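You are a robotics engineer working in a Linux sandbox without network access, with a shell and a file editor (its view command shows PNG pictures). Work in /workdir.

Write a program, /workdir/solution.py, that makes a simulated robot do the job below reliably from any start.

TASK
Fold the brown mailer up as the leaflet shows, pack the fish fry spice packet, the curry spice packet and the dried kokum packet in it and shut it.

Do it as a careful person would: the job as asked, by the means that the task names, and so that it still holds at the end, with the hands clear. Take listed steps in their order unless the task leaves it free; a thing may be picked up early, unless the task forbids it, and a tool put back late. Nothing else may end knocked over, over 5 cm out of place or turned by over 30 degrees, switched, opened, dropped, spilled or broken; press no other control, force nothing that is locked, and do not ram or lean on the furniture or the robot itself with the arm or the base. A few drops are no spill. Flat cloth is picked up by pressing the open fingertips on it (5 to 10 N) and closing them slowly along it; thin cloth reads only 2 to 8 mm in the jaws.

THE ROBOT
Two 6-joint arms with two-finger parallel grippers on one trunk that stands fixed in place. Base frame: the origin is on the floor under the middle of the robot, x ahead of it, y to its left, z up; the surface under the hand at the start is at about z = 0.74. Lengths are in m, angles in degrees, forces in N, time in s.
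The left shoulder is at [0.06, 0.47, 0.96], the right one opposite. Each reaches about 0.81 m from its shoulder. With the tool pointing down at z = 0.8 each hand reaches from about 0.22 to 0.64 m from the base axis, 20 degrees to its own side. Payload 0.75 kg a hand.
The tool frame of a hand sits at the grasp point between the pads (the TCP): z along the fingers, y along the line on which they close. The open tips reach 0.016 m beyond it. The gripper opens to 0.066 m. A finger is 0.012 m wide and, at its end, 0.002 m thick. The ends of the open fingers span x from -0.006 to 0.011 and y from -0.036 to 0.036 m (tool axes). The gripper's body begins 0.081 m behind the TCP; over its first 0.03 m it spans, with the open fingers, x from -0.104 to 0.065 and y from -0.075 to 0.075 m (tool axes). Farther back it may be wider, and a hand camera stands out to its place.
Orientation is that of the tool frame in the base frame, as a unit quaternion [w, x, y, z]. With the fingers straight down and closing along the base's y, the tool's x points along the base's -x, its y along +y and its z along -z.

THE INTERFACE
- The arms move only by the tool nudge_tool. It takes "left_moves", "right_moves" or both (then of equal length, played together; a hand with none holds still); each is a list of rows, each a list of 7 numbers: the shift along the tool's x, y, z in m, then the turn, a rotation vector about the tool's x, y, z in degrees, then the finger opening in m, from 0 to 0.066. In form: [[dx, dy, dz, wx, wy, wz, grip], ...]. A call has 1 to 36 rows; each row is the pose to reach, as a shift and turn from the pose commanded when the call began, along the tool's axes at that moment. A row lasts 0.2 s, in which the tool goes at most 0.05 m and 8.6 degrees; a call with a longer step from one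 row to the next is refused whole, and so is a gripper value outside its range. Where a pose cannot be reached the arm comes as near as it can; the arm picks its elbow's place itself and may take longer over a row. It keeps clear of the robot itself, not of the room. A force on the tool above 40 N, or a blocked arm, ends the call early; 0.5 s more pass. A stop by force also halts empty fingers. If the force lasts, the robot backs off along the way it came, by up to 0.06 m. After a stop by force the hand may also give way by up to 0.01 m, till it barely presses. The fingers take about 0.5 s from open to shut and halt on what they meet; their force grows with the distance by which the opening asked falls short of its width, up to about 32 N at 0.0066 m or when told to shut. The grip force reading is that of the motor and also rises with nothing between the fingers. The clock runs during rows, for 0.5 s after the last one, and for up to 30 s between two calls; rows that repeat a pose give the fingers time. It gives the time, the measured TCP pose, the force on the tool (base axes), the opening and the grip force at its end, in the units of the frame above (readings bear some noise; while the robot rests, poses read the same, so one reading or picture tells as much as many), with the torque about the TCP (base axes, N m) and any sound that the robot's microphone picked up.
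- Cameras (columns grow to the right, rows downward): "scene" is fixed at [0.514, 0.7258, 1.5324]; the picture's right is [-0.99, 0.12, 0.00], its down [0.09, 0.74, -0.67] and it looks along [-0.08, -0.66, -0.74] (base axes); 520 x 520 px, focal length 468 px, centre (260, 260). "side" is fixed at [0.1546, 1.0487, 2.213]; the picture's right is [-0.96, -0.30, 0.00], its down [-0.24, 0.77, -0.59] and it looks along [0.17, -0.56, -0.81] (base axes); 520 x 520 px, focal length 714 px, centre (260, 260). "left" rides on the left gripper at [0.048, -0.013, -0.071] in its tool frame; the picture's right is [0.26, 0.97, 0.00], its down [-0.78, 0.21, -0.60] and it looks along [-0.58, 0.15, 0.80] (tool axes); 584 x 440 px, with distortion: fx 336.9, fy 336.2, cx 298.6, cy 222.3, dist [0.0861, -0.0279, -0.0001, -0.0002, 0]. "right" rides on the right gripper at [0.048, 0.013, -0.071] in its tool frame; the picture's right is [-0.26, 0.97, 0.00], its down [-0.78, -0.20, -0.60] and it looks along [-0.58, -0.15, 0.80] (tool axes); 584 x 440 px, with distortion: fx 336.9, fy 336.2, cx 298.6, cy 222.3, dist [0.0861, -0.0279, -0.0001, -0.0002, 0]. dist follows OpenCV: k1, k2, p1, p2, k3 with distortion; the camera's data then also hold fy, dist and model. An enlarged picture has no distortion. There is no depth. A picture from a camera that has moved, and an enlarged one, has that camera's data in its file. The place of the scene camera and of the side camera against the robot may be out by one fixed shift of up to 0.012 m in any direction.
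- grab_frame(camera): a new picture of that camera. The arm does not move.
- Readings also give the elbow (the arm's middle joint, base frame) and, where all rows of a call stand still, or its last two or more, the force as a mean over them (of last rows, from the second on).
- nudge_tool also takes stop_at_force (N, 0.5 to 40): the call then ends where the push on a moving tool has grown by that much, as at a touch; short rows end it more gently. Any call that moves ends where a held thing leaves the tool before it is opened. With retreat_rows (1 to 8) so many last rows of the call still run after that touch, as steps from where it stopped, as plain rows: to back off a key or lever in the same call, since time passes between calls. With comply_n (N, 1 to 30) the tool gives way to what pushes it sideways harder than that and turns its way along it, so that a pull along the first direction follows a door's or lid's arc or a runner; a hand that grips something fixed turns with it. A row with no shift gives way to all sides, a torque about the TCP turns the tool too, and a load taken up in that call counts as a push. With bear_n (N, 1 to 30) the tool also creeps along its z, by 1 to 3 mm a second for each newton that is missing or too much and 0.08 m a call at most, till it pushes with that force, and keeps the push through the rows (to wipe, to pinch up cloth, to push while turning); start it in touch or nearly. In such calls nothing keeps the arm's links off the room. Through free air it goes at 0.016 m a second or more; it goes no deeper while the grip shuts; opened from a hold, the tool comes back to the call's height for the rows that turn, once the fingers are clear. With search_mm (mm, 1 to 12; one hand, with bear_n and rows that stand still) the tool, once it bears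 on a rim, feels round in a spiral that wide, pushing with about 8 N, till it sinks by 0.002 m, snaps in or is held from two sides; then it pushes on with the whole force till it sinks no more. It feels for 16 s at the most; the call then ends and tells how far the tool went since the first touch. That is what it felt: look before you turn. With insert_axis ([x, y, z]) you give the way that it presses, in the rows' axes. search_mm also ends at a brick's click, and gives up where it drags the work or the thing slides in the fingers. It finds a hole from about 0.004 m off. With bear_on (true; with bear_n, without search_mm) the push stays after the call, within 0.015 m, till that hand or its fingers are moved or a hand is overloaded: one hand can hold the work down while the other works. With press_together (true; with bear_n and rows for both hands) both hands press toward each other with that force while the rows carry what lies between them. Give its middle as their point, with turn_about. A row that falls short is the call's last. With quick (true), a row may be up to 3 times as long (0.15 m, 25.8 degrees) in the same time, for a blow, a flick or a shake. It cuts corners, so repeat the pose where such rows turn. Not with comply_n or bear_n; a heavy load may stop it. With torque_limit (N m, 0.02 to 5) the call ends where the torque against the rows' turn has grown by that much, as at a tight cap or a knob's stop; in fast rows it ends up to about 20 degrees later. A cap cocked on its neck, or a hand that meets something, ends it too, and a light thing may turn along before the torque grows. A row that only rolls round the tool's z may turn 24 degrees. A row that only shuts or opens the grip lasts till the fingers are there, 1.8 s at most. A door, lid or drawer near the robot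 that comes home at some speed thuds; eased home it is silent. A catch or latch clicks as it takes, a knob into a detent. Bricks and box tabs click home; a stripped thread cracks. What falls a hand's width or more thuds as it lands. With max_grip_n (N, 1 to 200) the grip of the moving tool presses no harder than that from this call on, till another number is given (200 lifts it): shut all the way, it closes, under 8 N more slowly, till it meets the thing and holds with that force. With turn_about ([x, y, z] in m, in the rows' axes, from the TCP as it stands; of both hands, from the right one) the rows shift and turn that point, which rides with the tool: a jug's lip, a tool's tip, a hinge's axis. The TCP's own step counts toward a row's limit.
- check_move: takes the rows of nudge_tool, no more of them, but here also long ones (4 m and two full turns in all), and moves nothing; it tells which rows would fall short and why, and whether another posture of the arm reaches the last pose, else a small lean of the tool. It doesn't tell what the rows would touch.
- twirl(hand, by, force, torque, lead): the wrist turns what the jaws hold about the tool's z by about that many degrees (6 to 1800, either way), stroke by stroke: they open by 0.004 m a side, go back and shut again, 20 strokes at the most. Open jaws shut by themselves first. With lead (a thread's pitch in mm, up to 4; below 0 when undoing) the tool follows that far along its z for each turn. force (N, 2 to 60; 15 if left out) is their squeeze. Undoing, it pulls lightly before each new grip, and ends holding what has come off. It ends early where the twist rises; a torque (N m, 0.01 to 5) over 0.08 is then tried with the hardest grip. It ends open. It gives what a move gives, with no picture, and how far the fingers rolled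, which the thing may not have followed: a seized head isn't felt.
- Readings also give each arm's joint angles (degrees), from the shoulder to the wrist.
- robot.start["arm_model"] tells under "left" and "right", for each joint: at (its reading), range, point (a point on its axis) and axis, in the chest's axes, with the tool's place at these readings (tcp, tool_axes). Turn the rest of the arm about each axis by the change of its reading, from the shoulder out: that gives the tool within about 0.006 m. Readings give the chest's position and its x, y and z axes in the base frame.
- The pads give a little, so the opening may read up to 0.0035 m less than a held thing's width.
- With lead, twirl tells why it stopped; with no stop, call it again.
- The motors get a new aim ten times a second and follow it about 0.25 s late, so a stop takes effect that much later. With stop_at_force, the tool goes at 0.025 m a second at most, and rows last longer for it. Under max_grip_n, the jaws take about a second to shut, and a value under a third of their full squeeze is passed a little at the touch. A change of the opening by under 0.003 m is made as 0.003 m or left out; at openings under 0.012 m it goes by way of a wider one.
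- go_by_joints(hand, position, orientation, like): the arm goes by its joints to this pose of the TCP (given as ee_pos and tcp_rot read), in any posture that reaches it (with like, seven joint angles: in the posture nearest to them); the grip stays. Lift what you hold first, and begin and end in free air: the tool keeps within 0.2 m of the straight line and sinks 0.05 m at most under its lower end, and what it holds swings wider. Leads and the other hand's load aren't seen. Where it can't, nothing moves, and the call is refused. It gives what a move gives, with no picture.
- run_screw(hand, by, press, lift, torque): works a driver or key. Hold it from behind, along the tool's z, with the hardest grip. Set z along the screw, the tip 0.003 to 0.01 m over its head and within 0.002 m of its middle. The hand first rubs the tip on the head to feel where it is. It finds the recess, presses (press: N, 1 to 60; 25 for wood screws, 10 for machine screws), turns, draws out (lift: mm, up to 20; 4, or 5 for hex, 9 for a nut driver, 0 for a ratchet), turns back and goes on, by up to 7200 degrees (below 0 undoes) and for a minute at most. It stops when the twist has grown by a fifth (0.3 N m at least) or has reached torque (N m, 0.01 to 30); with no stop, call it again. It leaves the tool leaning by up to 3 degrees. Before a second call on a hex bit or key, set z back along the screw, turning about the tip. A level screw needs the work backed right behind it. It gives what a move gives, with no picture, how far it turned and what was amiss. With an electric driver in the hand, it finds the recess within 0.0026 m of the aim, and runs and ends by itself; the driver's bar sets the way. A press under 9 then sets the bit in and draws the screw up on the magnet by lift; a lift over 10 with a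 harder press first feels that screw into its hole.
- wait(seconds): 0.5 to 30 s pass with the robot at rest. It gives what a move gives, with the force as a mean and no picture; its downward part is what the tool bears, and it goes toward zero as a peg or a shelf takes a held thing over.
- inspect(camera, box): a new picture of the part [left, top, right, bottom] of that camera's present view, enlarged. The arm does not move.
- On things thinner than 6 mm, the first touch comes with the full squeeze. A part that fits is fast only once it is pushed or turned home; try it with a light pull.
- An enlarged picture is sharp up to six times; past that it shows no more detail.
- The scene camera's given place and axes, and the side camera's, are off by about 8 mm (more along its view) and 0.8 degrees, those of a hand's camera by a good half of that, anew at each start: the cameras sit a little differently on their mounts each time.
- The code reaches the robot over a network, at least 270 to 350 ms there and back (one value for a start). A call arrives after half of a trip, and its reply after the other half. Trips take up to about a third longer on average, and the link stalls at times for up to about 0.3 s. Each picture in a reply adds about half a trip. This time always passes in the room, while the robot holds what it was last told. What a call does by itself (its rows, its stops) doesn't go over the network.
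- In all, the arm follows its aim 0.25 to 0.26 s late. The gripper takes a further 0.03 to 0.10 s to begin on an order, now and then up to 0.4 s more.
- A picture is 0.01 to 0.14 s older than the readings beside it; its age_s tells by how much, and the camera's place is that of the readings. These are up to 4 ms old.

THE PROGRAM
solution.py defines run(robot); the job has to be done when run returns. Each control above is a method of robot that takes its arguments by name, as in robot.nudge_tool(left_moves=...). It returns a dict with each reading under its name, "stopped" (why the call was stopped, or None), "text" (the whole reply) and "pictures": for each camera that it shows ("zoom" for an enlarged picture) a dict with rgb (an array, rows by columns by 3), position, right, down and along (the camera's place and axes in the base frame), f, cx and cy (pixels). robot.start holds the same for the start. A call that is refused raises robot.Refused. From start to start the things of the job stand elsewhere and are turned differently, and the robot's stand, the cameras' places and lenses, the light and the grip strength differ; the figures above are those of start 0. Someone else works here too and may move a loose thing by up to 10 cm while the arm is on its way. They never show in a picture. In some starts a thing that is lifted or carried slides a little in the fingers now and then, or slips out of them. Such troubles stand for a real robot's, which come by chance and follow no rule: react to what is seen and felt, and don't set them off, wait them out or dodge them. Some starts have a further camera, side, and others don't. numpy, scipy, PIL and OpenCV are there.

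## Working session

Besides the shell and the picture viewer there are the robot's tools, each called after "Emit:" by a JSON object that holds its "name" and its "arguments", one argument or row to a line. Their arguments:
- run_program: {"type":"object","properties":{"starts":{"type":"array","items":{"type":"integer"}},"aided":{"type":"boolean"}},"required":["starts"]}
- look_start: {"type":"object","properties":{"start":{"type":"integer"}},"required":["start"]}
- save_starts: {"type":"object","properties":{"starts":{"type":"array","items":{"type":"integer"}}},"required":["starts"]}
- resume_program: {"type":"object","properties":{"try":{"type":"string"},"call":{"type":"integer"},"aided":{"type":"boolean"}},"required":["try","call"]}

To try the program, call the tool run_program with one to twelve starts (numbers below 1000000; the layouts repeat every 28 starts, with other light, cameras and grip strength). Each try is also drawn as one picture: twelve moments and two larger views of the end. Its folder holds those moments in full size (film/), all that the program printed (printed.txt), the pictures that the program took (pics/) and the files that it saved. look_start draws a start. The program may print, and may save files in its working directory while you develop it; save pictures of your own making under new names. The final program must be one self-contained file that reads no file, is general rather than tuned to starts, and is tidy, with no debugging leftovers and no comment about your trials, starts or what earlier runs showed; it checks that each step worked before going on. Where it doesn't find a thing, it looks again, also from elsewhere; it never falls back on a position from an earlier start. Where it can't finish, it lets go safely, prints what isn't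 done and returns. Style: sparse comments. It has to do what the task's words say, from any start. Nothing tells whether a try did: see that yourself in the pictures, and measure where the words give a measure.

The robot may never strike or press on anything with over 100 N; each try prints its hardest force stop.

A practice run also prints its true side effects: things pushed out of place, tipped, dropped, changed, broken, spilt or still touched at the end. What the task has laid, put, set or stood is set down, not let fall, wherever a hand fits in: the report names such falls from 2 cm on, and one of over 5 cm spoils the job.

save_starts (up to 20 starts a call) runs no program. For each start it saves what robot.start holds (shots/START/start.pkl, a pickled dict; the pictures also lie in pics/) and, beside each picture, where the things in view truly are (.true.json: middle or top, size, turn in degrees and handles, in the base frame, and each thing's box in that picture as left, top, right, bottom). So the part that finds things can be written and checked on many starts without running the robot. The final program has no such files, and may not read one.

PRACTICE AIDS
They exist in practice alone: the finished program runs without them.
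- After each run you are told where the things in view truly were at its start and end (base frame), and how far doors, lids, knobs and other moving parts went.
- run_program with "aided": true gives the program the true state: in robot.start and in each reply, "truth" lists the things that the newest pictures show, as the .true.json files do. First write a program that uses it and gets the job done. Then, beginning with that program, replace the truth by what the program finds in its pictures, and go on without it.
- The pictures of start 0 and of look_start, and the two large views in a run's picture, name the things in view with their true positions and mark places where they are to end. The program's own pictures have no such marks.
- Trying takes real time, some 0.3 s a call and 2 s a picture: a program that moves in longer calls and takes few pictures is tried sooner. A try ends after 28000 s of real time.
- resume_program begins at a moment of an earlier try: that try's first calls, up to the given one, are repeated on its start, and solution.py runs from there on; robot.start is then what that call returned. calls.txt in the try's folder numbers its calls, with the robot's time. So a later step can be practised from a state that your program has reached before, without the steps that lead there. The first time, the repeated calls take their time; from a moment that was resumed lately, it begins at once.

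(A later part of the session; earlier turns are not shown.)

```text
truly, parts that move: brown mailer back wall turns from 90 (shut) to 0 (open) degrees: -0 at the start, -0 to 150.8 on the way, 91 at the end; brown mailer front wall turns from 90 (shut) to 0 (open) degrees: -0 at the start, -0 to 136.8 on the way, 89.3 at the end; brown mailer right outer wall turns from 90 (shut) to 0 (open) degrees: -0 at the start, -0 to 90.3 on the way, 89.7 at the end; brown mailer right back ear turns from 90 (shut) to 0 (open) degrees: 0 at the start, -38.5 to 172 on the way, 89.5 at the end; brown mailer right front ear turns from 90 (shut) to 0 (open) degrees: -0 at the start, -7.8 to 172 on the way, 89.5 at the end; brown mailer right wall top turns from 90 (shut) to 0 (open) degrees: 0 at the start, -0.2 to 98.8 on the way, 94.3 at the end; brown mailer right inner wall turns from 90 (shut) to 0 (open) degrees: 0 at the start, 0 to 110.6 on the way, 85.1 at the end; brown mailer left outer wall turns from 90 (shut) to 0 (open) degrees: -0 at the start, -0 to 90.4 on the way, 89.6 at the end
TROUBLE a move was cut short

start 22: the program ran to its end; ended at 635 s after 329 calls; force stops 0; side effects: none; picture: runs/080_start22/film.png
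truly, at the start (base frame, m): brown mailer middle [0.32, 0.203, 0.741], turned -82.0 degrees; fish fry spice packet middle [0.513, -0.182, 0.752], turned 93.0 degrees; brown mailer inside top [0.324, 0.204, 0.743], turned -82.0 degrees; curry spice packet middle [0.418, -0.182, 0.752], turned 86.0 degrees; dried kokum packet middle [0.323, -0.182, 0.752], turned 92.0 degrees; brown mailer back wall middle [0.408, 0.215, 0.741], turned to -0.0 degrees (shut 90.0, open 0.0); brown mailer front wall middle [0.233, 0.192, 0.741], turned to -0.0 degrees (shut 90.0, open 0.0); brown mailer right back ear middle [0.422, 0.093, 0.741], turned to 0.0 degrees (shut 90.0, open 0.0); brown mailer left back ear middle [0.39, 0.336, 0.741], turned to 0.0 degrees (shut 90.0, open 0.0); brown mailer lid middle [0.493, 0.226, 0.741], turned to -0.0 degrees (shut 90.0, open 0.0); brown mailer right outer wall middle [0.339, 0.065, 0.741], turned to -0.0 degrees (shut 90.0, open 0.0); brown mailer left outer wall middle [0.302, 0.342, 0.741], turned to -0.0 degrees (shut 90.0, open 0.0); brown mailer right front ear middle [0.251, 0.07, 0.741], turned to -0.0 degrees (shut 90.0, open 0.0); brown mailer left front ear middle [0.219, 0.314, 0.741], turned to -0.0 degrees (shut 90.0, open 0.0); brown mailer right lid wing middle [0.508, 0.108, 0.741], turned to 0.0 degrees (shut 90.0, open 0.0); brown mailer right wall top middle [0.344, 0.025, 0.741], turned to 0.0 degrees (shut 90.0, open 0.0)
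truly, at the end (base frame, m): brown mailer middle [0.322, 0.124, 0.741], turned -90.0 degrees; fish fry spice packet middle [0.321, 0.131, 0.751], turned 92.0 degrees; brown mailer inside top [0.326, 0.124, 0.743], turned -90.0 degrees; curry spice packet middle [0.321, 0.127, 0.767], turned 92.0 degrees; dried kokum packet middle [0.321, 0.126, 0.783], turned 90.0 degrees; brown mailer left wall top middle [0.322, 0.224, 0.814], turned to 93.5 degrees (shut 90.0, open 0.0); brown mailer left outer wall middle [0.322, 0.227, 0.778], turned to 89.6 degrees (shut 90.0, open 0.0); brown mailer left front ear middle [0.293, 0.224, 0.777], turned to 89.5 degrees (shut 90.0, open 0.0); brown mailer left lid wing middle [0.324, 0.215, 0.786], turned to 91.7 degrees (shut 90.0, open 0.0); brown mailer left inner wall middle [0.322, 0.22, 0.778], turned to 85.9 degrees (shut 90.0, open 0.0); brown mailer left back ear middle [0.35, 0.224, 0.776], turned to 89.5 degrees (shut 90.0, open 0.0); narrow parcel tray middle [0.418, -0.182, 0.745], turned 90.0 degrees; brown mailer right wall top middle [0.323, 0.024, 0.814], turned to 94.0 degrees (shut 90.0, open 0.0); brown mailer lid middle [0.323, 0.124, 0.812], turned to 91.4 degrees (shut 90.0, open 0.0); brown mailer right outer wall middle [0.323, 0.02, 0.778], turned to 89.6 degrees (shut 90.0, open 0.0); brown mailer right front ear middle [0.294, 0.024, 0.777], turned to 89.5 degrees (shut 90.0, open 0.0)
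truly, parts that move: brown mailer back wall turns from 90 (shut) to 0 (open) degrees: -0 at the start, -0 to 151.4 on the way, 91 at the end; brown mailer front wall turns from 90 (shut) to 0 (open) degrees: -0 at the start, -0 to 137.7 on the way, 89.3 at the end; brown mailer right back ear turns from 90 (shut) to 0 (open) degrees: 0 at the start, -38.2 to 172 on the way, 89.5 at the end; brown mailer left back ear turns from 90 (shut) to 0 (open) degrees: 0 at the start, -45 to 172 on the way, 89.5 at the end; brown mailer lid turns from 90 (shut) to 0 (open) degrees: -0 at the start, -61.9 to 91.5 on the way, 91.4 at the end; brown mailer right outer wall turns from 90 (shut) to 0 (open) degrees: -0 at the start, -0 to 90.3 on the way, 89.6 at the end; brown mailer left outer wall turns from 90 (shut) to 0 (open) degrees: -0 at the start, -0 to 90.4 on the way, 89.6 at the end; brown mailer right front ear turns from 90 (shut) to 0 (open) degrees: -0 at the start, -11.4 to 172 on the way, 89.5 at the end

start 25: the program ran to its end; ended at 826 s after 408 calls; force stops 0; side effects: none; picture: runs/080_start25/film.png
truly, at the start (base frame, m): brown mailer middle [0.376, 0.14, 0.741], turned -62.0 degrees; fish fry spice packet middle [0.651, -0.174, 0.752], turned 126.0 degrees; brown mailer inside top [0.379, 0.142, 0.743], turned -62.0 degrees; curry spice packet middle [0.571, -0.226, 0.752], turned 119.0 degrees; dried kokum packet middle [0.492, -0.278, 0.752], turned 125.0 degrees; brown mailer front wall middle [0.298, 0.099, 0.741], turned to -0.0 degrees (shut 90.0, open 0.0); brown mailer right front ear middle [0.357, -0.009, 0.741], turned to -0.0 degrees (shut 90.0, open 0.0); brown mailer right outer wall middle [0.442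, 0.017, 0.741], turned to -0.0 degrees (shut 90.0, open 0.0); brown mailer right wall top middle [0.46, -0.019, 0.741], turned to 0.0 degrees (shut 90.0, open 0.0); brown mailer back wall middle [0.453, 0.182, 0.741], turned to -0.0 degrees (shut 90.0, open 0.0); brown mailer right back ear middle [0.51, 0.072, 0.741], turned to 0.0 degrees (shut 90.0, open 0.0); brown mailer left front ear middle [0.242, 0.208, 0.741], turned to -0.0 degrees (shut 90.0, open 0.0); brown mailer right inner wall middle [0.479, -0.053, 0.741], turned to 0.0 degrees (shut 90.0, open 0.0); brown mailer left outer wall middle [0.31, 0.264, 0.741], turned to -0.0 degrees (shut 90.0, open 0.0); brown mailer left back ear middle [0.394, 0.289, 0.741], turned to 0.0 degrees (shut 90.0, open 0.0); brown mailer left wall top middle [0.291, 0.299, 0.741], turned to 0.0 degrees (shut 90.0, open 0.0)
truly, at the end (base frame, m): brown mailer middle [0.307, 0.105, 0.741], turned -105.0 degrees; fish fry spice packet middle [0.306, 0.105, 0.783], turned 75.0 degrees; brown mailer inside top [0.311, 0.104, 0.743], turned -105.0 degrees; curry spice packet middle [0.309, 0.109, 0.751], turned 76.0 degrees; dried kokum packet middle [0.307, 0.099, 0.767], turned 73.0 degrees; brown mailer left wall top middle [0.333, 0.202, 0.814], turned to 93.9 degrees (shut 90.0, open 0.0); brown mailer left front ear middle [0.305, 0.21, 0.777], turned to 89.5 degrees (shut 90.0, open 0.0); brown mailer left outer wall middle [0.334, 0.205, 0.778], turned to 89.6 degrees (shut 90.0, open 0.0); brown mailer left lid wing middle [0.333, 0.193, 0.786], turned to 92.6 degrees (shut 90.0, open 0.0); brown mailer left inner wall middle [0.332, 0.199, 0.778], turned to 85.6 degrees (shut 90.0, open 0.0); brown mailer left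 back ear middle [0.36, 0.195, 0.776], turned to 89.5 degrees (shut 90.0, open 0.0); brown mailer right wall top middle [0.282, 0.008, 0.814], turned to 92.8 degrees (shut 90.0, open 0.0); brown mailer right back ear middle [0.309, 0.001, 0.776], turned to 89.5 degrees (shut 90.0, open 0.0); brown mailer right outer wall middle [0.281, 0.005, 0.778], turned to 89.6 degrees (shut 90.0, open 0.0); brown mailer right lid wing middle [0.287, 0.017, 0.786], turned to 93.8 degrees (shut 90.0, open 0.0); brown mailer right inner wall middle [0.283, 0.012, 0.779], turned to 86.6 degrees (shut 90.0, open 0.0)
truly, parts that move: brown mailer front wall turns from 90 (shut) to 0 (open) degrees: -0 at the start, -0 to 136.6 on the way, 89.3 at the end; brown mailer right front ear turns from 90 (shut) to 0 (open) degrees: -0 at the start, -6.2 to 172 on the way, 89.5 at the end; brown mailer right outer wall turns from 90 (shut) to 0 (open) degrees: -0 at the start, -0.1 to 90.3 on the way, 89.6 at the end; brown mailer right wall top turns from 90 (shut) to 0 (open) degrees: 0 at the start, -0.3 to 98.9 on the way, 92.8 at the end; brown mailer back wall turns from 90 (shut) to 0 (open) degrees: -0 at the start, -0.1 to 150.1 on the way, 91 at the end; brown mailer right back ear turns from 90 (shut) to 0 (open) degrees: 0 at the start, -36.7 to 172 on the way, 89.5 at the end; brown mailer left front ear turns from 90 (shut) to 0 (open) degrees: -0 at the start, -3.6 to 172 on the way, 89.5 at the end; brown mailer right inner wall turns from 90 (shut) to 0 (open) degrees: 0 at the start, 0 to 110.5 on the way, 86.6 at the end
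TROUBLE the right wing does not fold in

start 26: the program ran to its end; ended at 686 s after 349 calls; force stops 1, the hardest at 40 N; side effects: none; picture: runs/080_start26/film.png
truly, at the start (base frame, m): brown mailer middle [0.324, 0.173, 0.741], turned -98.0 degrees; fish fry spice packet middle [0.337, -0.356, 0.752], turned -23.0 degrees; brown mailer inside top [0.328, 0.172, 0.743], turned -98.0 degrees; curry spice packet middle [0.378, -0.27, 0.752], turned -30.0 degrees; dried kokum packet middle [0.419, -0.184, 0.752], turned -24.0 degrees; brown mailer right outer wall middle [0.306, 0.034, 0.741], turned to -0.0 degrees (shut 90.0, open 0.0); brown mailer right back ear middle [0.394, 0.04, 0.741], turned to 0.0 degrees (shut 90.0, open 0.0); narrow parcel tray middle [0.378, -0.27, 0.745], turned -26.0 degrees; brown mailer right wall top middle [0.301, -0.006, 0.741], turned to 0.0 degrees (shut 90.0, open 0.0); brown mailer back wall middle [0.412, 0.161, 0.741], turned to -0.0 degrees (shut 90.0, open 0.0); brown mailer right inner wall middle [0.295, -0.044, 0.741], turned to 0.0 degrees (shut 90.0, open 0.0); brown mailer right front ear middle [0.222, 0.062, 0.741], turned to -0.0 degrees (shut 90.0, open 0.0); brown mailer right lid wing middle [0.481, 0.032, 0.741], turned to 0.0 degrees (shut 90.0, open 0.0); brown mailer front wall middle [0.237, 0.184, 0.741], turned to -0.0 degrees (shut 90.0, open 0.0); brown mailer lid middle [0.497, 0.15, 0.741], turned to -0.0 degrees (shut 90.0, open 0.0); brown mailer left back ear middle [0.426, 0.283, 0.741], turned to 0.0 degrees (shut 90.0, open 0.0)
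truly, at the end (base frame, m): brown mailer middle [0.323, 0.118, 0.741], turned -90.0 degrees; fish fry spice packet middle [0.323, 0.125, 0.751], turned 91.0 degrees; brown mailer inside top [0.327, 0.118, 0.743], turned -90.0 degrees; curry spice packet middle [0.323, 0.115, 0.767], turned -90.0 degrees; dried kokum packet middle [0.322, 0.117, 0.783], turned -90.0 degrees; brown mailer left wall top middle [0.323, 0.218, 0.814], turned to 92.5 degrees (shut 90.0, open 0.0); narrow parcel tray middle [0.378, -0.27, 0.745], turned -26.0 degrees; brown mailer left outer wall middle [0.323, 0.222, 0.778], turned to 89.6 degrees (shut 90.0, open 0.0); brown mailer left lid wing middle [0.326, 0.21, 0.786], turned to 91.0 degrees (shut 90.0, open 0.0); brown mailer left front ear middle [0.294, 0.218, 0.777], turned to 89.5 degrees (shut 90.0, open 0.0); brown mailer left inner wall middle [0.323, 0.215, 0.779], turned to 86.9 degrees (shut 90.0, open 0.0); brown mailer left back ear middle [0.351, 0.218, 0.776], turned to 89.5 degrees (shut 90.0, open 0.0); brown mailer right wall top middle [0.324, 0.018, 0.814], turned to 93.9 degrees (shut 90.0, open 0.0); brown mailer right outer wall middle [0.324, 0.015, 0.778], turned to 89.6 degrees (shut 90.0, open 0.0); brown mailer right front ear middle [0.294, 0.018, 0.777], turned to 89.5 degrees (shut 90.0, open 0.0); brown mailer lid middle [0.324, 0.118, 0.812], turned to 91.5 degrees (shut 90.0, open 0.0)
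truly, parts that move: brown mailer right outer wall turns from 90 (shut) to 0 (open) degrees: -0 at the start, -0 to 90.3 on the way, 89.6 at the end; brown mailer right back ear turns from 90 (shut) to 0 (open) degrees: 0 at the start, -38 to 172 on the way, 89.5 at the end; brown mailer right wall top turns from 90 (shut) to 0 (open) degrees: 0 at the start, -0.2 to 98.9 on the way, 93.9 at the end; brown mailer back wall turns from 90 (shut) to 0 (open) degrees: -0 at the start, -0 to 150.5 on the way, 91 at the end; brown mailer right inner wall turns from 90 (shut) to 0 (open) degrees: 0 at the start, 0 to 110.5 on the way, 85 at the end; brown mailer right front ear turns from 90 (shut) to 0 (open) degrees: -0 at the start, -9.4 to 172 on the way, 89.5 at the end; brown mailer right lid wing turns from 90 (shut) to 0 (open) degrees: 0 at the start, -23 to 172 on the way, 93.1 at the end; brown mailer front wall turns from 90 (shut) to 0 (open) degrees: -0 at the start, -0 to 139.6 on the way, 89.3 at the end
TROUBLE a move was cut short

start 27: the program ran to its end; ended at 653 s after 322 calls; force stops 0; side effects: none; picture: runs/080_start27/film.png
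truly, at the start (base frame, m): brown mailer middle [0.289, 0.238, 0.741], turned -93.0 degrees; fish fry spice packet middle [0.343, -0.127, 0.752], turned -162.0 degrees; brown mailer inside top [0.293, 0.238, 0.743], turned -93.0 degrees; curry spice packet middle [0.368, -0.218, 0.752], turned -169.0 degrees; dried kokum packet middle [0.392, -0.31, 0.752], turned -163.0 degrees; brown mailer back wall middle [0.377, 0.234, 0.741], turned to -0.0 degrees (shut 90.0, open 0.0); brown mailer right back ear middle [0.369, 0.111, 0.741], turned to 0.0 degrees (shut 90.0, open 0.0); brown mailer lid middle [0.463, 0.229, 0.741], turned to -0.0 degrees (shut 90.0, open 0.0); brown mailer right lid wing middle [0.456, 0.111, 0.741], turned to 0.0 degrees (shut 90.0, open 0.0); brown mailer right outer wall middle [0.281, 0.099, 0.741], turned to -0.0 degrees (shut 90.0, open 0.0); brown mailer right wall top middle [0.279, 0.059, 0.741], turned to 0.0 degrees (shut 90.0, open 0.0); brown mailer left back ear middle [0.381, 0.357, 0.741], turned to 0.0 degrees (shut 90.0, open 0.0); brown mailer tuck flap middle [0.545, 0.225, 0.741], turned to -0.0 degrees (shut 90.0, open 0.0); brown mailer front wall middle [0.201, 0.243, 0.741], turned to -0.0 degrees (shut 90.0, open 0.0); brown mailer right front ear middle [0.196, 0.12, 0.741], turned to -0.0 degrees (shut 90.0, open 0.0); brown mailer right inner wall middle [0.277, 0.02, 0.741], turned to 0.0 degrees (shut 90.0, open 0.0)
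truly, at the end (base frame, m): brown mailer middle [0.319, 0.113, 0.741], turned -89.0 degrees; fish fry spice packet middle [0.319, 0.116, 0.751], turned -89.0 degrees; brown mailer inside top [0.323, 0.113, 0.743], turned -89.0 degrees; curry spice packet middle [0.319, 0.106, 0.767], turned 93.0 degrees; dried kokum packet middle [0.321, 0.109, 0.783], turned -89.0 degrees; brown mailer left wall top middle [0.317, 0.213, 0.814], turned to 92.6 degrees (shut 90.0, open 0.0); narrow parcel tray middle [0.368, -0.219, 0.745], turned -165.0 degrees; brown mailer left outer wall middle [0.317, 0.216, 0.778], turned to 89.6 degrees (shut 90.0, open 0.0); brown mailer left front ear middle [0.288, 0.212, 0.777], turned to 89.5 degrees (shut 90.0, open 0.0); brown mailer left lid wing middle [0.32, 0.204, 0.786], turned to 92.8 degrees (shut 90.0, open 0.0); brown mailer left inner wall middle [0.317, 0.209, 0.779], turned to 86.9 degrees (shut 90.0, open 0.0); brown mailer left back ear middle [0.345, 0.213, 0.776], turned to 89.5 degrees (shut 90.0, open 0.0); brown mailer right wall top middle [0.321, 0.013, 0.814], turned to 93.8 degrees (shut 90.0, open 0.0); brown mailer right outer wall middle [0.321, 0.009, 0.778], turned to 89.6 degrees (shut 90.0, open 0.0); brown mailer right front ear middle [0.292, 0.012, 0.777], turned to 89.5 degrees (shut 90.0, open 0.0); brown mailer right inner wall middle [0.321, 0.016, 0.778], turned to 85.6 degrees (shut 90.0, open 0.0)
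truly, parts that move: brown mailer back wall turns from 90 (shut) to 0 (open) degrees: -0 at the start, -0 to 150.8 on the way, 91 at the end; brown mailer right back ear turns from 90 (shut) to 0 (open) degrees: 0 at the start, -42.7 to 172 on the way, 89.5 at the end; brown mailer lid turns from 90 (shut) to 0 (open) degrees: -0 at the start, -61 to 91.4 on the way, 91.4 at the end; brown mailer right lid wing turns from 90 (shut) to 0 (open) degrees: 0 at the start, -19.7 to 172 on the way, 93.3 at the end; brown mailer right outer wall turns from 90 (shut) to 0 (open) degrees: -0 at the start, -0.1 to 90.3 on the way, 89.6 at the end; brown mailer right wall top turns from 90 (shut) to 0 (open) degrees: 0 at the start, 0 to 98.9 on the way, 93.8 at the end; brown mailer left back ear turns from 90 (shut) to 0 (open) degrees: 0 at the start, -38 to 172 on the way, 89.5 at the end; brown mailer tuck flap turns from 90 (shut) to 0 (open) degrees: -0 at the start, -1.2 to 130.9 on the way, 88.3 at the end

start 23: the program ran to its end; ended at 650 s after 333 calls; force stops 0; side effects: none; picture: runs/080_start23/film.png
truly, at the start (base frame, m): brown mailer middle [0.397, 0.313, 0.741], turned -111.0 degrees; fish fry spice packet middle [0.327, -0.259, 0.752], turned 6.0 degrees; brown mailer inside top [0.4, 0.312, 0.743], turned -111.0 degrees; curry spice packet middle [0.322, -0.164, 0.752], turned -1.0 degrees; dried kokum packet middle [0.317, -0.069, 0.752], turned 5.0 degrees; narrow parcel tray middle [0.322, -0.164, 0.745], turned 3.0 degrees; brown mailer right front ear middle [0.272, 0.23, 0.741], turned to -0.0 degrees (shut 90.0, open 0.0); brown mailer right outer wall middle [0.347, 0.183, 0.741], turned to -0.0 degrees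 (shut 90.0, open 0.0); brown mailer right inner wall middle [0.319, 0.109, 0.741], turned to 0.0 degrees (shut 90.0, open 0.0); brown mailer front wall middle [0.315, 0.345, 0.741], turned to -0.0 degrees (shut 90.0, open 0.0); brown mailer right wall top middle [0.332, 0.145, 0.741], turned to 0.0 degrees (shut 90.0, open 0.0); brown mailer right back ear middle [0.434, 0.168, 0.741], turned to 0.0 degrees (shut 90.0, open 0.0); brown mailer back wall middle [0.479, 0.282, 0.741], turned to -0.0 degrees (shut 90.0, open 0.0); brown mailer left front ear middle [0.359, 0.459, 0.741], turned to -0.0 degrees (shut 90.0, open 0.0); brown mailer right lid wing middle [0.516, 0.141, 0.741], turned to 0.0 degrees (shut 90.0, open 0.0); brown mailer left outer wall middle [0.446, 0.444, 0.741], turned to -0.0 degrees (shut 90.0, open 0.0)
truly, at the end (base frame, m): brown mailer middle [0.329, 0.111, 0.741], turned -90.0 degrees; fish fry spice packet middle [0.326, 0.121, 0.751], turned 91.0 degrees; brown mailer inside top [0.333, 0.111, 0.743], turned -90.0 degrees; curry spice packet middle [0.329, 0.108, 0.767], turned -90.0 degrees; dried kokum packet middle [0.329, 0.111, 0.783], turned -90.0 degrees; brown mailer left wall top middle [0.328, 0.212, 0.814], turned to 93.1 degrees (shut 90.0, open 0.0); narrow parcel tray middle [0.321, -0.177, 0.745], turned 1.0 degrees; brown mailer left outer wall middle [0.328, 0.215, 0.778], turned to 89.6 degrees (shut 90.0, open 0.0); brown mailer left front ear middle [0.299, 0.211, 0.777], turned to 89.5 degrees (shut 90.0, open 0.0); brown mailer left lid wing middle [0.331, 0.202, 0.786], turned to 92.2 degrees (shut 90.0, open 0.0); brown mailer left inner wall middle [0.328, 0.208, 0.779], turned to 86.3 degrees (shut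 90.0, open 0.0); brown mailer left back ear middle [0.356, 0.212, 0.776], turned to 89.5 degrees (shut 90.0, open 0.0); brown mailer right wall top middle [0.329, 0.011, 0.814], turned to 93.7 degrees (shut 90.0, open 0.0); brown mailer right outer wall middle [0.329, 0.008, 0.778], turned to 89.6 degrees (shut 90.0, open 0.0); brown mailer right front ear middle [0.3, 0.011, 0.777], turned to 89.5 degrees (shut 90.0, open 0.0); brown mailer right inner wall middle [0.329, 0.015, 0.778], turned to 85.7 degrees (shut 90.0, open 0.0)
truly, parts that move: brown mailer right front ear turns from 90 (shut) to 0 (open) degrees: -0 at the start, -12.4 to 172 on the way, 89.5 at the end; brown mailer right outer wall turns from 90 (shut) to 0 (open) degrees: -0 at the start, -0 to 90.3 on the way, 89.6 at the end; brown mailer right inner wall turns from 90 (shut) to 0 (open) degrees: 0 at the start, 0 to 110.7 on the way, 85.7 at the end; brown mailer front wall turns from 90 (shut) to 0 (open) degrees: -0 at the start, -0 to 138.2 on the way, 89.3 at the end; brown mailer right wall top turns from 90 (shut) to 0 (open) degrees: 0 at the start, -0.3 to 99 on the way, 93.7 at the end; brown mailer right back ear turns from 90 (shut) to 0 (open) degrees: 0 at the start, -38.1 to 172 on the way, 89.5 at the end; brown mailer back wall turns from 90 (shut) to 0 (open) degrees: -0 at the start, -0 to 151 on the way, 91 at the end; brown mailer left front ear turns from 90 (shut) to 0 (open) degrees: -0 at the start, -7.5 to 172 on the way, 89.5 at the end

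start 6: the program ran to its end; ended at 993 s after 477 calls; force stops 0; side effects: spice mailer left side is still touched; spice mailer left inner is still touched; picture: runs/080_start6/film.png
truly, at the start (base frame, m): brown mailer middle [0.376, 0.271, 0.741], turned -112.0 degrees; fish fry spice packet middle [0.43, -0.269, 0.752], turned -79.0 degrees; brown mailer inside top [0.38, 0.27, 0.743], turned -112.0 degrees; curry spice packet middle [0.524, -0.255, 0.752], turned -86.0 degrees; dried kokum packet middle [0.618, -0.241, 0.752], turned -80.0 degrees; brown mailer right inner wall middle [0.295, 0.068, 0.741], turned to 0.0 degrees (shut 90.0, open 0.0); brown mailer right outer wall middle [0.324, 0.141, 0.741], turned to -0.0 degrees (shut 90.0, open 0.0); brown mailer right front ear middle [0.25, 0.189, 0.741], turned to -0.0 degrees (shut 90.0, open 0.0); brown mailer right wall top middle [0.309, 0.104, 0.741], turned to 0.0 degrees (shut 90.0, open 0.0); narrow parcel tray middle [0.524, -0.255, 0.745], turned -82.0 degrees; brown mailer right back ear middle [0.411, 0.125, 0.741], turned to 0.0 degrees (shut 90.0, open 0.0); brown mailer front wall middle [0.294, 0.304, 0.741], turned to 0.0 degrees (shut 90.0, open 0.0); brown mailer back wall middle [0.458, 0.238, 0.741], turned to -0.0 degrees (shut 90.0, open 0.0); brown mailer right lid wing middle [0.493, 0.096, 0.741], turned to 0.0 degrees (shut 90.0, open 0.0); brown mailer lid middle [0.538, 0.206, 0.741], turned to -0.0 degrees (shut 90.0, open 0.0); brown mailer left front ear middle [0.341, 0.417, 0.741], turned to -0.0 degrees (shut 90.0, open 0.0)
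truly, at the end (base frame, m): brown mailer middle [0.38, 0.244, 0.741], turned -93.0 degrees; fish fry spice packet middle [0.43, -0.269, 0.752], turned -79.0 degrees; brown mailer inside top [0.384, 0.244, 0.743], turned -93.0 degrees; curry spice packet middle [0.524, -0.255, 0.752], turned -86.0 degrees; dried kokum packet middle [0.618, -0.241, 0.752], turned -80.0 degrees; brown mailer left inner wall middle [0.385, 0.341, 0.78], turned to 101.4 degrees (shut 90.0, open 0.0); brown mailer left front ear middle [0.356, 0.346, 0.777], turned to 89.5 degrees (shut 90.0, open 0.0); brown mailer left outer wall middle [0.386, 0.348, 0.778], turned to 89.8 degrees (shut 90.0, open 0.0); brown mailer left wall top middle [0.385, 0.344, 0.815], turned to 78.8 degrees (shut 90.0, open 0.0); brown mailer left back ear middle [0.427, 0.342, 0.782], turned to 89.7 degrees (shut 90.0, open 0.0); brown mailer front wall middle [0.328, 0.247, 0.778], turned to 89.2 degrees (shut 90.0, open 0.0); brown mailer back wall middle [0.444, 0.241, 0.776], turned to 70.5 degrees (shut 90.0, open 0.0); brown mailer left lid wing middle [0.5, 0.357, 0.842], turned to -3.4 degrees (shut 90.0, open 0.0); brown mailer right inner wall middle [0.368, 0.026, 0.742], turned to 0.0 degrees (shut 90.0, open 0.0); brown mailer right wall top middle [0.37, 0.065, 0.742], turned to -0.0 degrees (shut 90.0, open 0.0); brown mailer right front ear middle [0.346, 0.148, 0.777], turned to 93.3 degrees (shut 90.0, open 0.0)
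truly, parts that move: brown mailer right inner wall turns from 90 (shut) to 0 (open) degrees: 0 at the start, 0 to 0.2 on the way, 0 at the end; brown mailer right outer wall turns from 90 (shut) to 0 (open) degrees: -0 at the start, -0 to 1.9 on the way, 0 at the end; brown mailer right front ear turns from 90 (shut) to 0 (open) degrees: -0 at the start, -4.9 to 172 on the way, 93.3 at the end; brown mailer right wall top turns from 90 (shut) to 0 (open) degrees: 0 at the start, -0.2 to 1.1 on the way, -0 at the end; brown mailer right back ear turns from 90 (shut) to 0 (open) degrees: 0 at the start, -24.3 to 172 on the way, 101.1 at the end; brown mailer front wall turns from 90 (shut) to 0 (open) degrees: 0 at the start, 0 to 137.2 on the way, 89.2 at the end; brown mailer back wall turns from 90 (shut) to 0 (open) degrees: -0 at the start, -0 to 145.5 on the way, 70.5 at the end; brown mailer right lid wing turns from 90 (shut) to 0 (open) degrees: 0 at the start, -15.5 to 1.2 on the way, -0.6 at the end
TROUBLE the right hand cannot reach [0.41 0.17 0.76]
TROUBLE the left side wall does not latch
TROUBLE the left side wall does not latch
TROUBLE an ear on the right does not fold in
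FAILED Trouble('an ear on the right does not fold in')

start 2: the program ran to its end; ended at 703 s after 362 calls; force stops 2, the hardest at 40 N; side effects: none; picture: runs/080_start2/film.png
truly, at the start (base frame, m): brown mailer middle [0.364, 0.18, 0.741], turned -88.0 degrees; fish fry spice packet middle [0.482, -0.341, 0.752], turned 43.0 degrees; brown mailer inside top [0.368, 0.18, 0.743], turned -88.0 degrees; curry spice packet middle [0.42, -0.269, 0.752], turned 36.0 degrees; dried kokum packet middle [0.359, -0.197, 0.752], turned 42.0 degrees; narrow parcel tray middle [0.42, -0.269, 0.745], turned 40.0 degrees; brown mailer right outer wall middle [0.368, 0.04, 0.741], turned to -0.0 degrees (shut 90.0, open 0.0); brown mailer right front ear middle [0.281, 0.055, 0.741], turned to -0.0 degrees (shut 90.0, open 0.0); brown mailer right wall top middle [0.37, 0.001, 0.741], turned to 0.0 degrees (shut 90.0, open 0.0); brown mailer right back ear middle [0.454, 0.06, 0.741], turned to 0.0 degrees (shut 90.0, open 0.0); brown mailer right inner wall middle [0.371, -0.038, 0.741], turned to 0.0 degrees (shut 90.0, open 0.0); brown mailer front wall middle [0.277, 0.178, 0.741], turned to -0.0 degrees (shut 90.0, open 0.0); brown mailer back wall middle [0.452, 0.183, 0.741], turned to -0.0 degrees (shut 90.0, open 0.0); brown mailer right lid wing middle [0.541, 0.067, 0.741], turned to 0.0 degrees (shut 90.0, open 0.0); brown mailer lid middle [0.539, 0.186, 0.741], turned to -0.0 degrees (shut 90.0, open 0.0); brown mailer left front ear middle [0.274, 0.3, 0.741], turned to -0.0 degrees (shut 90.0, open 0.0)
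truly, at the end (base frame, m): brown mailer middle [0.326, 0.107, 0.741], turned -88.0 degrees; fish fry spice packet middle [0.327, 0.115, 0.751], turned 93.0 degrees; brown mailer inside top [0.33, 0.107, 0.743], turned -88.0 degrees; curry spice packet middle [0.327, 0.105, 0.767], turned 93.0 degrees; dried kokum packet middle [0.327, 0.109, 0.783], turned 92.0 degrees; brown mailer left wall top middle [0.323, 0.207, 0.814], turned to 94.0 degrees (shut 90.0, open 0.0); brown mailer left outer wall middle [0.323, 0.211, 0.778], turned to 89.7 degrees (shut 90.0, open 0.0); brown mailer left front ear middle [0.294, 0.206, 0.777], turned to 89.7 degrees (shut 90.0, open 0.0); brown mailer left lid wing middle [0.326, 0.198, 0.786], turned to 93.2 degrees (shut 90.0, open 0.0); brown mailer left inner wall middle [0.323, 0.203, 0.778], turned to 85.5 degrees (shut 90.0, open 0.0); brown mailer left back ear middle [0.351, 0.208, 0.776], turned to 89.8 degrees (shut 90.0, open 0.0); narrow parcel tray middle [0.42, -0.269, 0.745], turned 40.0 degrees; brown mailer right wall top middle [0.33, 0.007, 0.814], turned to 93.7 degrees (shut 90.0, open 0.0); brown mailer right outer wall middle [0.33, 0.004, 0.778], turned to 89.6 degrees (shut 90.0, open 0.0); brown mailer right front ear middle [0.301, 0.006, 0.777], turned to 89.5 degrees (shut 90.0, open 0.0); brown mailer right inner wall middle [0.329, 0.011, 0.778], turned to 85.7 degrees (shut 90.0, open 0.0)
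truly, parts that move: brown mailer right outer wall turns from 90 (shut) to 0 (open) degrees: -0 at the start, -0.3 to 90.3 on the way, 89.6 at the end; brown mailer right front ear turns from 90 (shut) to 0 (open) degrees: -0 at the start, -9.6 to 172 on the way, 89.5 at the end; brown mailer right wall top turns from 90 (shut) to 0 (open) degrees: 0 at the start, -0.2 to 98.9 on the way, 93.7 at the end; brown mailer right back ear turns from 90 (shut) to 0 (open) degrees: 0 at the start, -37 to 172 on the way, 89.5 at the end; brown mailer right inner wall turns from 90 (shut) to 0 (open) degrees: 0 at the start, 0 to 111 on the way, 85.7 at the end; brown mailer front wall turns from 90 (shut) to 0 (open) degrees: -0 at the start, -0 to 139.8 on the way, 89.3 at the end; brown mailer back wall turns from 90 (shut) to 0 (open) degrees: -0 at the start, -0 to 150.3 on the way, 91 at the end; brown mailer right lid wing turns from 90 (shut) to 0 (open) degrees: 0 at the start, -20.2 to 172 on the way, 93.5 at the end
TROUBLE a move was cut short
TROUBLE a move was cut short
```

```bash
cd /workdir; ./sm 080; for s in 13 17 21 26 2; do echo == $s; grep -n -i -B3 "stopped\|force" runs/080_start$s/log.txt | cut -c1-200 | head -24; done
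```

```text
080_start13 ('back_wall3', 160) trouble1:15 back_wall1:10 trouble2:15 back_wall2:10 trouble3:15
     TROUBLE a move was cut short [('back_wall', 1046), ('set_back', 1028), ('bring', 934), ('slide', 922), ('play', 289)]
     TROUBLE a move was cut short [('back_wall', 1046), ('set_back', 1028), ('bring', 934), ('slide', 922), ('play', 289)]
     TROUBLE a move was cut short [('back_wall', 1046), ('set_back', 1028), ('bring', 934), ('slide', 922), ('play', 289)]
     TROUBLE a move was cut short [('back_wall', 1046), ('set_back', 1028), ('bring', 934), ('slide', 922), ('play', 289)]
     FAILED Trouble('a move was cut short') [('back_wall', 1046), ('set_back', 1028), ('bring', 934), ('slide', 922), ('play', 289)]
080_start17 ('end', 748) trouble1:19 back_wall1:52 front_wall1:94 left_ears1:25 left_side1:29 left_latch1:30 right_ears:58 pack:111
     TROUBLE a move was cut short [('back_wall', 1046), ('set_back', 1028), ('bring', 934), ('slide', 922), ('play', 289)]
080_start2 ('end', 703) trouble1:16 back_wall1:11 trouble2:15 back_wall2:52 front_wall2:78 hold_front2:9 left_ears2:25 left_side2:29 left_latch2:30 right_ears:57
     TROUBLE a move was cut short [('back_wall', 1046), ('set_back', 1028), ('bring', 934), ('slide', 922), ('play', 289)]
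     TROUBLE a move was cut short [('back_wall', 1046), ('set_back', 1028), ('bring', 934), ('slide', 922), ('play', 289)]
080_start21 ('end', 722) trouble1:15 back_wall1:51 front_wall1:79 left_ears1:25 left_side1:29 left_latch1:34 right_ears:56 pack:133
     TROUBLE a move was cut short [('back_wall', 1046), ('set_back', 1028), ('bring', 934), ('slide', 922), ('play', 289)]
080_start22 ('end', 634)
080_start23 ('end', 650)
080_start25 ('end', 826) right_ears:58 pack:114 right_wing:60 trouble1:15 fold_tuck1:23 right_wing1:46 shut1:38
     TROUBLE the right wing does not fold in [('right_wing', 1562), ('fold_wing', 1554)]
080_start26 ('end', 685) trouble1:15 back_wall1:50 front_wall1:79 left_ears1:25 left_side1:29 left_latch1:35 right_ears:56
     TROUBLE a move was cut short [('back_wall', 1046), ('set_back', 1028), ('bring', 934), ('slide', 922), ('play', 289)]
080_start27 ('end', 653)
080_start6 ('right_ears', 920) trouble1:14 front_wall1:131 hold_front1:10 left_ears1:26 left_side1:30 left_latch1:199 trouble2:14 hold_front2:13 left_side2:11 left_latch2:208 trouble3:15 hold_front3:12 left_side3:11 left_latch3:68
     TROUBLE the right hand cannot reach [0.41 0.17 0.76] [('front_wall', 1100), ('lift_front', 1063), ('hold', 875), ('press', 859), ('go', 294), ('rows', 196), ('command', 1
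     TROUBLE the left side wall does not latch [('left_latch', 1276), ('latch', 1258)]
     TROUBLE the left side wall does not latch [('left_latch', 1276), ('latch', 1258)]
     TROUBLE an ear on the right does not fold in [('right_ears', 1343), ('fold_ears', 1164)]
     FAILED Trouble('an ear on the right does not fold in') [('right_ears', 1343), ('fold_ears', 1164)]
== 13
66-50 91s r [308  18 770] [ 3 -2  1] F [0 1 1] w0.0  | 299 234 -1 3/0 back=42
67-51 92s l [286 265 760] [-2  2  1] F [-1  1 18] w0.0  | 299 234 -1 3/0 back=42
68-51 92s r [306  16 761] [ 1 -4  0] F [-3 -4 16] w0.0  | 299 234 -1 3/0 back=42
69:52 95s l [338 261 761] [-65  -2   4] F [ 2 -1  4] w0.7 stopped in row 10 (left hand): the force on the tool passed its limit at 40 N (the readings are from after the stop); the commanded pose is no
70:52 95s r [345  18 761] [-34   0   4] F [0 0 4] w0.0 stopped in row 10 (left hand): the force on the tool passed its limit at 40 N (the readings are from after the stop); the commanded pose is now t
--
89-65 116s r [341  22 770] [0 1 1] F [0 1 1] w0.0  | 332 236 0 3/0 lwing=19
90-66 118s l [358 454 760] [-1 -1  1] F [-2  1 20] w0.0  | 332 236 0 3/0 lwing=19
91-66 118s r [340  18 761] [-1 -3  1] F [-1 -4 13] w0.0  | 332 236 0 3/0 lwing=19
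92:67 120s l [392 451 758] [-77   7   2] F [ 1 -1  4] w0.7 stopped in row 9 (left hand): the force on the tool passed its limit at 40 N (the readings are from after the stop); the commanded pose is no
93:67 120s r [363  17 761] [-13  -1   4] F [ 0 -1  5] w0.0 stopped in row 9 (left hand): the force on the tool passed its limit at 40 N (the readings are from after the stop); the commanded pose is no
--
112-80 141s r [355  21 770] [-1 -1  2] F [1 0 2] w0.0  | 347 237 -1 4/0 lwing=19
113-81 142s l [369 457 760] [0 1 1] F [-1  2 18] w0.0  | 347 237 0 4/0 lwing=19
114-81 142s r [354  18 761] [-2 -4  1] F [-2 -4 14] w0.0  | 347 237 0 4/0 lwing=19
115:82 145s l [401 453 758] [-67   9   1] F [ 2 -2  3] w0.7 stopped in row 9 (left hand): the force on the tool passed its limit at 40 N (the readings are from after the stop); the commanded pose is n
116:82 145s r [363  20 762] [-11   2   4] F [ 0 -2  5] w0.0 stopped in row 9 (left hand): the force on the tool passed its limit at 40 N (the readings are from after the stop); the commanded pose is n
--
135-95 166s r [365  25 770] [-1  2  1] F [1 1 1] w0.0  | 353 239 -1 5/0 lwing=19
136-96 168s l [372 459 761] [-2  1  2] F [-1  0 14] w0.0  | 354 239 0 5/0 lwing=19
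137-96 168s r [363  23 761] [-3 -1  1] F [-2 -4 16] w0.0  | 354 239 0 5/0 lwing=19
138:97 171s l [425 451 758] [-42   8   1] F [ 3 -2  5] w1.0 stopped in row 13 (left hand): the force on the tool passed its limit at 40 N (the readings are from after the stop); the commanded pose is 
139:97 171s r [363  23 762] [-10   5   4] F [-2 -3  2] w0.0 stopped in row 13 (left hand): the force on the tool passed its limit at 40 N (the readings are from after the stop); the commanded pose is 
== 17
95-68 118s r [301  14 767] [ 2 -3 -2] F [0 0 2] w0.0  | 300 231 -1 1/0 back=43
96-69 120s l [284 262 759] [-6  2  0] F [-1  2 18] w0.0  | 300 231 -1 1/0 back=43
97-69 120s r [300  12 761] [ 2 -5  0] F [-1 -3 15] w0.0  | 300 231 -1 1/0 back=43
98:70 122s l [336 262 760] [-67  -2   4] F [ 3 -2  4] w0.5 stopped in row 10 (left hand): the force on the tool passed its limit at 40 N (the readings are from after the stop); the commanded pose is n
99:70 122s r [340  11 762] [-40  -7   4] F [1 1 1] w0.0 stopped in row 10 (left hand): the force on the tool passed its limit at 40 N (the readings are from after the stop); the commanded pose is now 
--
447-## 308 down [ 0.2 -1.6 -0.5] | 326 112 -1 3/0 lfe=90 lout=90 ltop=93 lwing=-4 rbe=90 rfe=90 rin=86 rout=90 rtop=93 rwing=-10
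448-309 594s r [ 384 -225  770] [1 1 0] F [-2 -2  3] w55.3  | 326 112 -1 3/0 lfe=90 lout=90 ltop=93 lwing=-4 rbe=90 rfe=90 rin=86 rout=90 rtop=93 rwing=-10
449-## 309 gripped 55.3 | 326 112 -1 3/0 lfe=90 lout=90 ltop=93 lwing=-4 rbe=90 rfe=90 rin=86 rout=90 rtop=93 rwing=-10
450:310 596s r [ 382 -226  835] [0 0 0] F [ 0  0 -2] w49.9 stopped in row 5 (right hand): the held thing left the tool; the commanded pose is now the measured one stopped in row 5 (right hand): the he
== 21
70-50 90s r [292  26 770] [-1 -1  1] F [1 0 0] w0.0  | 299 245 -1 -1/0 back=42
71-51 91s l [290 272 759] [-1  2  0] F [-2  1 15] w0.0  | 299 245 -1 -1/0 back=42
72-51 91s r [291  23 760] [-2 -4  0] F [-3 -5 15] w0.0  | 299 245 -1 -1/0 back=42
73:52 94s l [338 268 760] [-65   5   4] F [ 3 -1  2] w0.3 stopped in row 10 (left hand): the force on the tool passed its limit at 40 N (the readings are from after the stop); the commanded pose is no
74:52 94s r [332  22 760] [-49   5   4] F [2 1 5] w0.0 stopped in row 10 (left hand): the force on the tool passed its limit at 40 N (the readings are from after the stop); the commanded pose is now t
--
376-## 249 down [ 0.7 -0.3 -0.9] | 324 118 0 2/0 front=90 lbe=90 lfe=90 lid=-32 lin=85 lout=90 ltop=95 lwing=-3 rwing=-9
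377-250 490s r [ 548 -275  767] [0 0 0] F [1 1 5] w55.4  | 324 118 0 2/0 front=90 lbe=90 lfe=90 lid=-32 lin=85 lout=90 ltop=95 lwing=-3 rwing=-9
378-## 250 gripped 55.4 | 324 118 0 2/0 front=90 lbe=90 lfe=90 lid=-32 lin=85 lout=90 ltop=95 lwing=-3 rwing=-9
379:251 492s r [ 550 -275  835] [ 2 -1  3] F [ 1  0 -2] w26.7 stopped in row 5 (right hand): the held thing left the tool; the commanded pose is now the measured one stopped in row 5 (right hand): the
--
416-## 281 down [ 0.3 -0.1 -1.3] | 325 117 -1 2/0 back=89 front=89 lbe=90 lfe=90 lid=-32 lin=85 lout=90 ltop=94 lwing=-3
417-282 540s r [ 488 -369  767] [0 0 0] F [ 3 -1  6] w55.3  | 325 117 -1 2/0 back=89 front=89 lbe=90 lfe=90 lid=-32 lin=85 lout=90 ltop=94 lwing=-3
418-## 282 gripped 55.3 | 325 117 -1 2/0 back=89 front=89 lbe=90 lfe=90 lid=-32 lin=85 lout=90 ltop=94 lwing=-3
419:283 542s r [ 488 -370  833] [ 0 -1  2] F [-1  0 -1] w32.0 stopped in row 5 (right hand): the held thing left the tool; the commanded pose is now the measured one stopped in row 5 (right hand): the
== 26
68-51 92s r [312  22 769] [ 3 -1  0] F [1 1 1] w0.0  | 305 240 -1 2/0 back=42
69-52 93s l [294 267 759] [-2  0 -1] F [-1 -1  7] w0.0  | 305 240 -1 2/0 back=42
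70-52 93s r [310  19 761] [ 1 -4  1] F [-2 -3 16] w0.0  | 305 240 -1 2/0 back=42
71:53 97s l [360 264 759] [-43   1   4] F [ 4 -2  2] w0.3 stopped in row 13 (left hand): the force on the tool passed its limit at 40 N (the readings are from after the stop); the commanded pose is no
72:53 97s r [361  18 762] [-18   1   4] F [3 3 3] w0.0 stopped in row 13 (left hand): the force on the tool passed its limit at 40 N (the readings are from after the stop); the commanded pose is now t
== 2
74-51 92s r [341  23 770] [0 0 2] F [0 0 2] w0.0  | 334 239 -1 1/0 lwing=20
75-52 93s l [373 456 759] [-2 -1 -1] F [0 1 8] w0.0  | 334 239 0 1/0 lwing=20
76-52 93s r [340  20 762] [ 0 -3  1] F [-4 -5 17] w0.0  | 334 239 0 1/0 lwing=20
77:53 96s l [413 452 756] [-55   8   1] F [ 2 -1  4] w0.0 stopped in row 11 (left hand): the force on the tool passed its limit at 40 N (the readings are from after the stop); the commanded pose is no
78:53 96s r [361  18 761] [-14   0   4] F [-1 -2  6] w0.0 stopped in row 11 (left hand): the force on the tool passed its limit at 40 N (the readings are from after the stop); the commanded pose is no
--
97-66 118s r [352  23 771] [-2  0  2] F [1 1 1] w0.0  | 344 239 0 3/0 lwing=20
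98-67 119s l [375 457 758] [-3  0 -1] F [-1  0 10] w0.0  | 345 239 0 3/0 lwing=20
99-67 119s r [350  21 762] [-4 -2  1] F [-3 -5 16] w0.0  | 345 239 0 3/0 lwing=20
100:68 123s l [431 451 755] [-36   8   0] F [ 3 -1  6] w0.6 stopped in row 14 (left hand): the force on the tool passed its limit at 40 N (the readings are from after the stop); the commanded pose is 
101:68 123s r [369  19 762] [-5  2  4] F [-2 -3  6] w0.0 stopped in row 14 (left hand): the force on the tool passed its limit at 40 N (the readings are from after the stop); the commanded pose is now
```

```bash
cd /workdir && cat tools/slides.py; python3 tools/slides.py 080 | cut -c1-220
```

```text
import sys,glob,re
for d in sorted(glob.glob('/workdir/runs/'+sys.argv[1]+'*')):
    L={}
    for l in open(d+'/log.txt'):
        m=re.match(r'(\d+) (\d+)s ([lr]) \[(.*?)\] \[(.*?)\] F \[(.*?)\] w(\S+).*\| (\S+ \S+ \S+ \S+)?',l)
        if m: L.setdefault(int(m[1]),{})[m[3]]=dict(t=int(m[2]),p=list(map(int,m[4].split())),e=list(map(int,m[5].split())),F=list(map(int,m[6].split())),b=m[8])
    out=[]
    for n in L:
        a,b=L.get(n-1,{}),L[n]
        if len(a)==2==len(b) and all(x[h]['p'][2]<767 for x in(a,b) for h in 'lr') and b['l']['t']-a['l']['t']>2:
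            out.append('  %d l%s→%s F%d→%d ez%d  r F%d→%d e%s | %s → %s'%(n,a['l']['p'][:2],b['l']['p'][:2],a['l']['F'][2],b['l']['F'][2],b['l']['e'][2],a['r']['F'][2],b['r']['F'][2],b['r']['e'][:2],a['l']['b'],b['l']['b']))
    print(d[-11:]); print('\n'.join(out[:6]))
080_start13
  16 l[507, 229]→[469, 374] F17→6 ez4  r F17→12 e[-1, 1] | 310 157 0 -15/0 → 302 239 0 3/0
  52 l[286, 265]→[338, 261] F18→4 ez4  r F16→4 e[-34, 0] | 299 234 -1 3/0 → 332 236 -1 3/0
  82 l[369, 457]→[401, 453] F18→3 ez1  r F14→5 e[-11, 2] | 347 237 0 4/0 → 353 239 0 5/0
  97 l[372, 459]→[425, 451] F14→5 ez1  r F16→2 e[-10, 5] | 354 239 0 5/0 → 355 239 0 4/0
080_start17
  16 l[449, 363]→[480, 360] F13→17 ez3  r F16→7 e[-8, 1] | 309 199 0 15/0 → 307 225 0 5/0
  26 l[473, 360]→[474, 361] F15→18 ez4  r F17→15 e[8, -7] | 307 225 0 4/0 → 302 233 0 2/0
  87 l[377, 452]→[469, 449] F16→17 ez1  r F19→13 e[1, 1] | 333 234 0 -1/0 → 395 239 0 -4/0
/080_start2
  16 l[535, 311]→[514, 373] F17→7 ez4  r F17→15 e[4, 0] | 364 180 0 2/0 → 340 244 0 1/0
  53 l[373, 456]→[413, 452] F8→4 ez1  r F17→6 e[-14, 0] | 334 239 0 1/0 → 344 239 0 3/0
  68 l[375, 457]→[431, 451] F10→6 ez0  r F16→6 e[-5, 2] | 345 239 0 3/0 → 367 239 -1 2/0
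  83 l[368, 467]→[434, 458] F13→19 ez3  r F14→5 e[-1, 0] | 367 240 -1 2/0 → 393 235 0 -5/0
080_start21
  16 l[405, 252]→[483, 369] F14→15 ez4  r F14→14 e[4, 2] | 273 84 0 18/0 → 303 250 0 0/0
  52 l[290, 272]→[338, 268] F15→2 ez4  r F15→5 e[-49, 5] | 299 245 -1 -1/0 → 335 246 -1 0/0
  67 l[375, 460]→[471, 446] F16→19 ez3  r F17→12 e[2, 1] | 335 246 0 0/0 → 404 240 0 -5/0
080_start22
  17 l[484, 346]→[485, 367] F13→10 ez4  r F17→16 e[8, -2] | 320 203 0 8/0 → 307 240 0 2/0
  54 l[299, 268]→[403, 261] F15→16 ez3  r F14→10 e[5, -3] | 304 241 -1 1/0 → 383 241 -1 -2/0
080_start23
  16 l[599, 364]→[503, 359] F14→8 ez3  r F12→6 e[2, -5] | 397 313 0 -21/0 → 333 247 0 -1/0
  52 l[375, 454]→[473, 447] F10→19 ez3  r F17→12 e[2, 1] | 330 241 0 -1/0 → 397 244 0 -8/0
  112 l[451, 461]→[402, 461] F19→10 ez4  r F13→7 e[-1, 0] | 406 237 0 -10/0 → 390 237 0 -6/0
080_start25
  17 l[476, 336]→[520, 364] F18→13 ez3  r F11→22 e[-8, -1] | 376 140 0 28/0 → 355 211 0 7/0
  25 l[511, 361]→[514, 362] F17→18 ez4  r F8→4 e[-11, 3] | 356 212 0 7/0 → 347 228 0 2/0
  62 l[376, 445]→[471, 450] F7→14 ez2  r F18→12 e[6, -3] | 341 222 0 0/0 → 401 236 0 -8/0
080_start26
  16 l[510, 270]→[479, 370] F16→8 ez4  r F13→12 e[0, 3] | 324 173 0 -8/0 → 309 244 0 2/0
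  53 l[294, 267]→[360, 264] F7→2 ez4  r F16→3 e[-18, 1] | 305 240 -1 2/0 → 359 242 -1 0/0
  68 l[362, 465]→[436, 461] F16→20 ez3  r F15→14 e[-1, 3] | 358 241 -1 0/0 → 398 240 0 -5/0
080_start27
  45 l[282, 253]→[408, 264] F9→16 ez3  r F15→14 e[6, -3] | 285 230 -1 -3/0 → 396 244 -1 -2/0
/080_start6
  16 l[572, 315]→[506, 364] F14→8 ez4  r F15→4 e[8, -8] | 376 271 0 -22/0 → 341 251 0 0/0
  61 l[377, 454]→[472, 450] F8→20 ez3  r F11→15 e[5, 0] | 339 241 0 0/0 → 404 247 0 -8/0
  147 l[463, 455]→[401, 463] F11→8 ez4  r F16→13 e[-1, 2] | 411 239 -1 -14/0 → 399 242 0 -6/0
```

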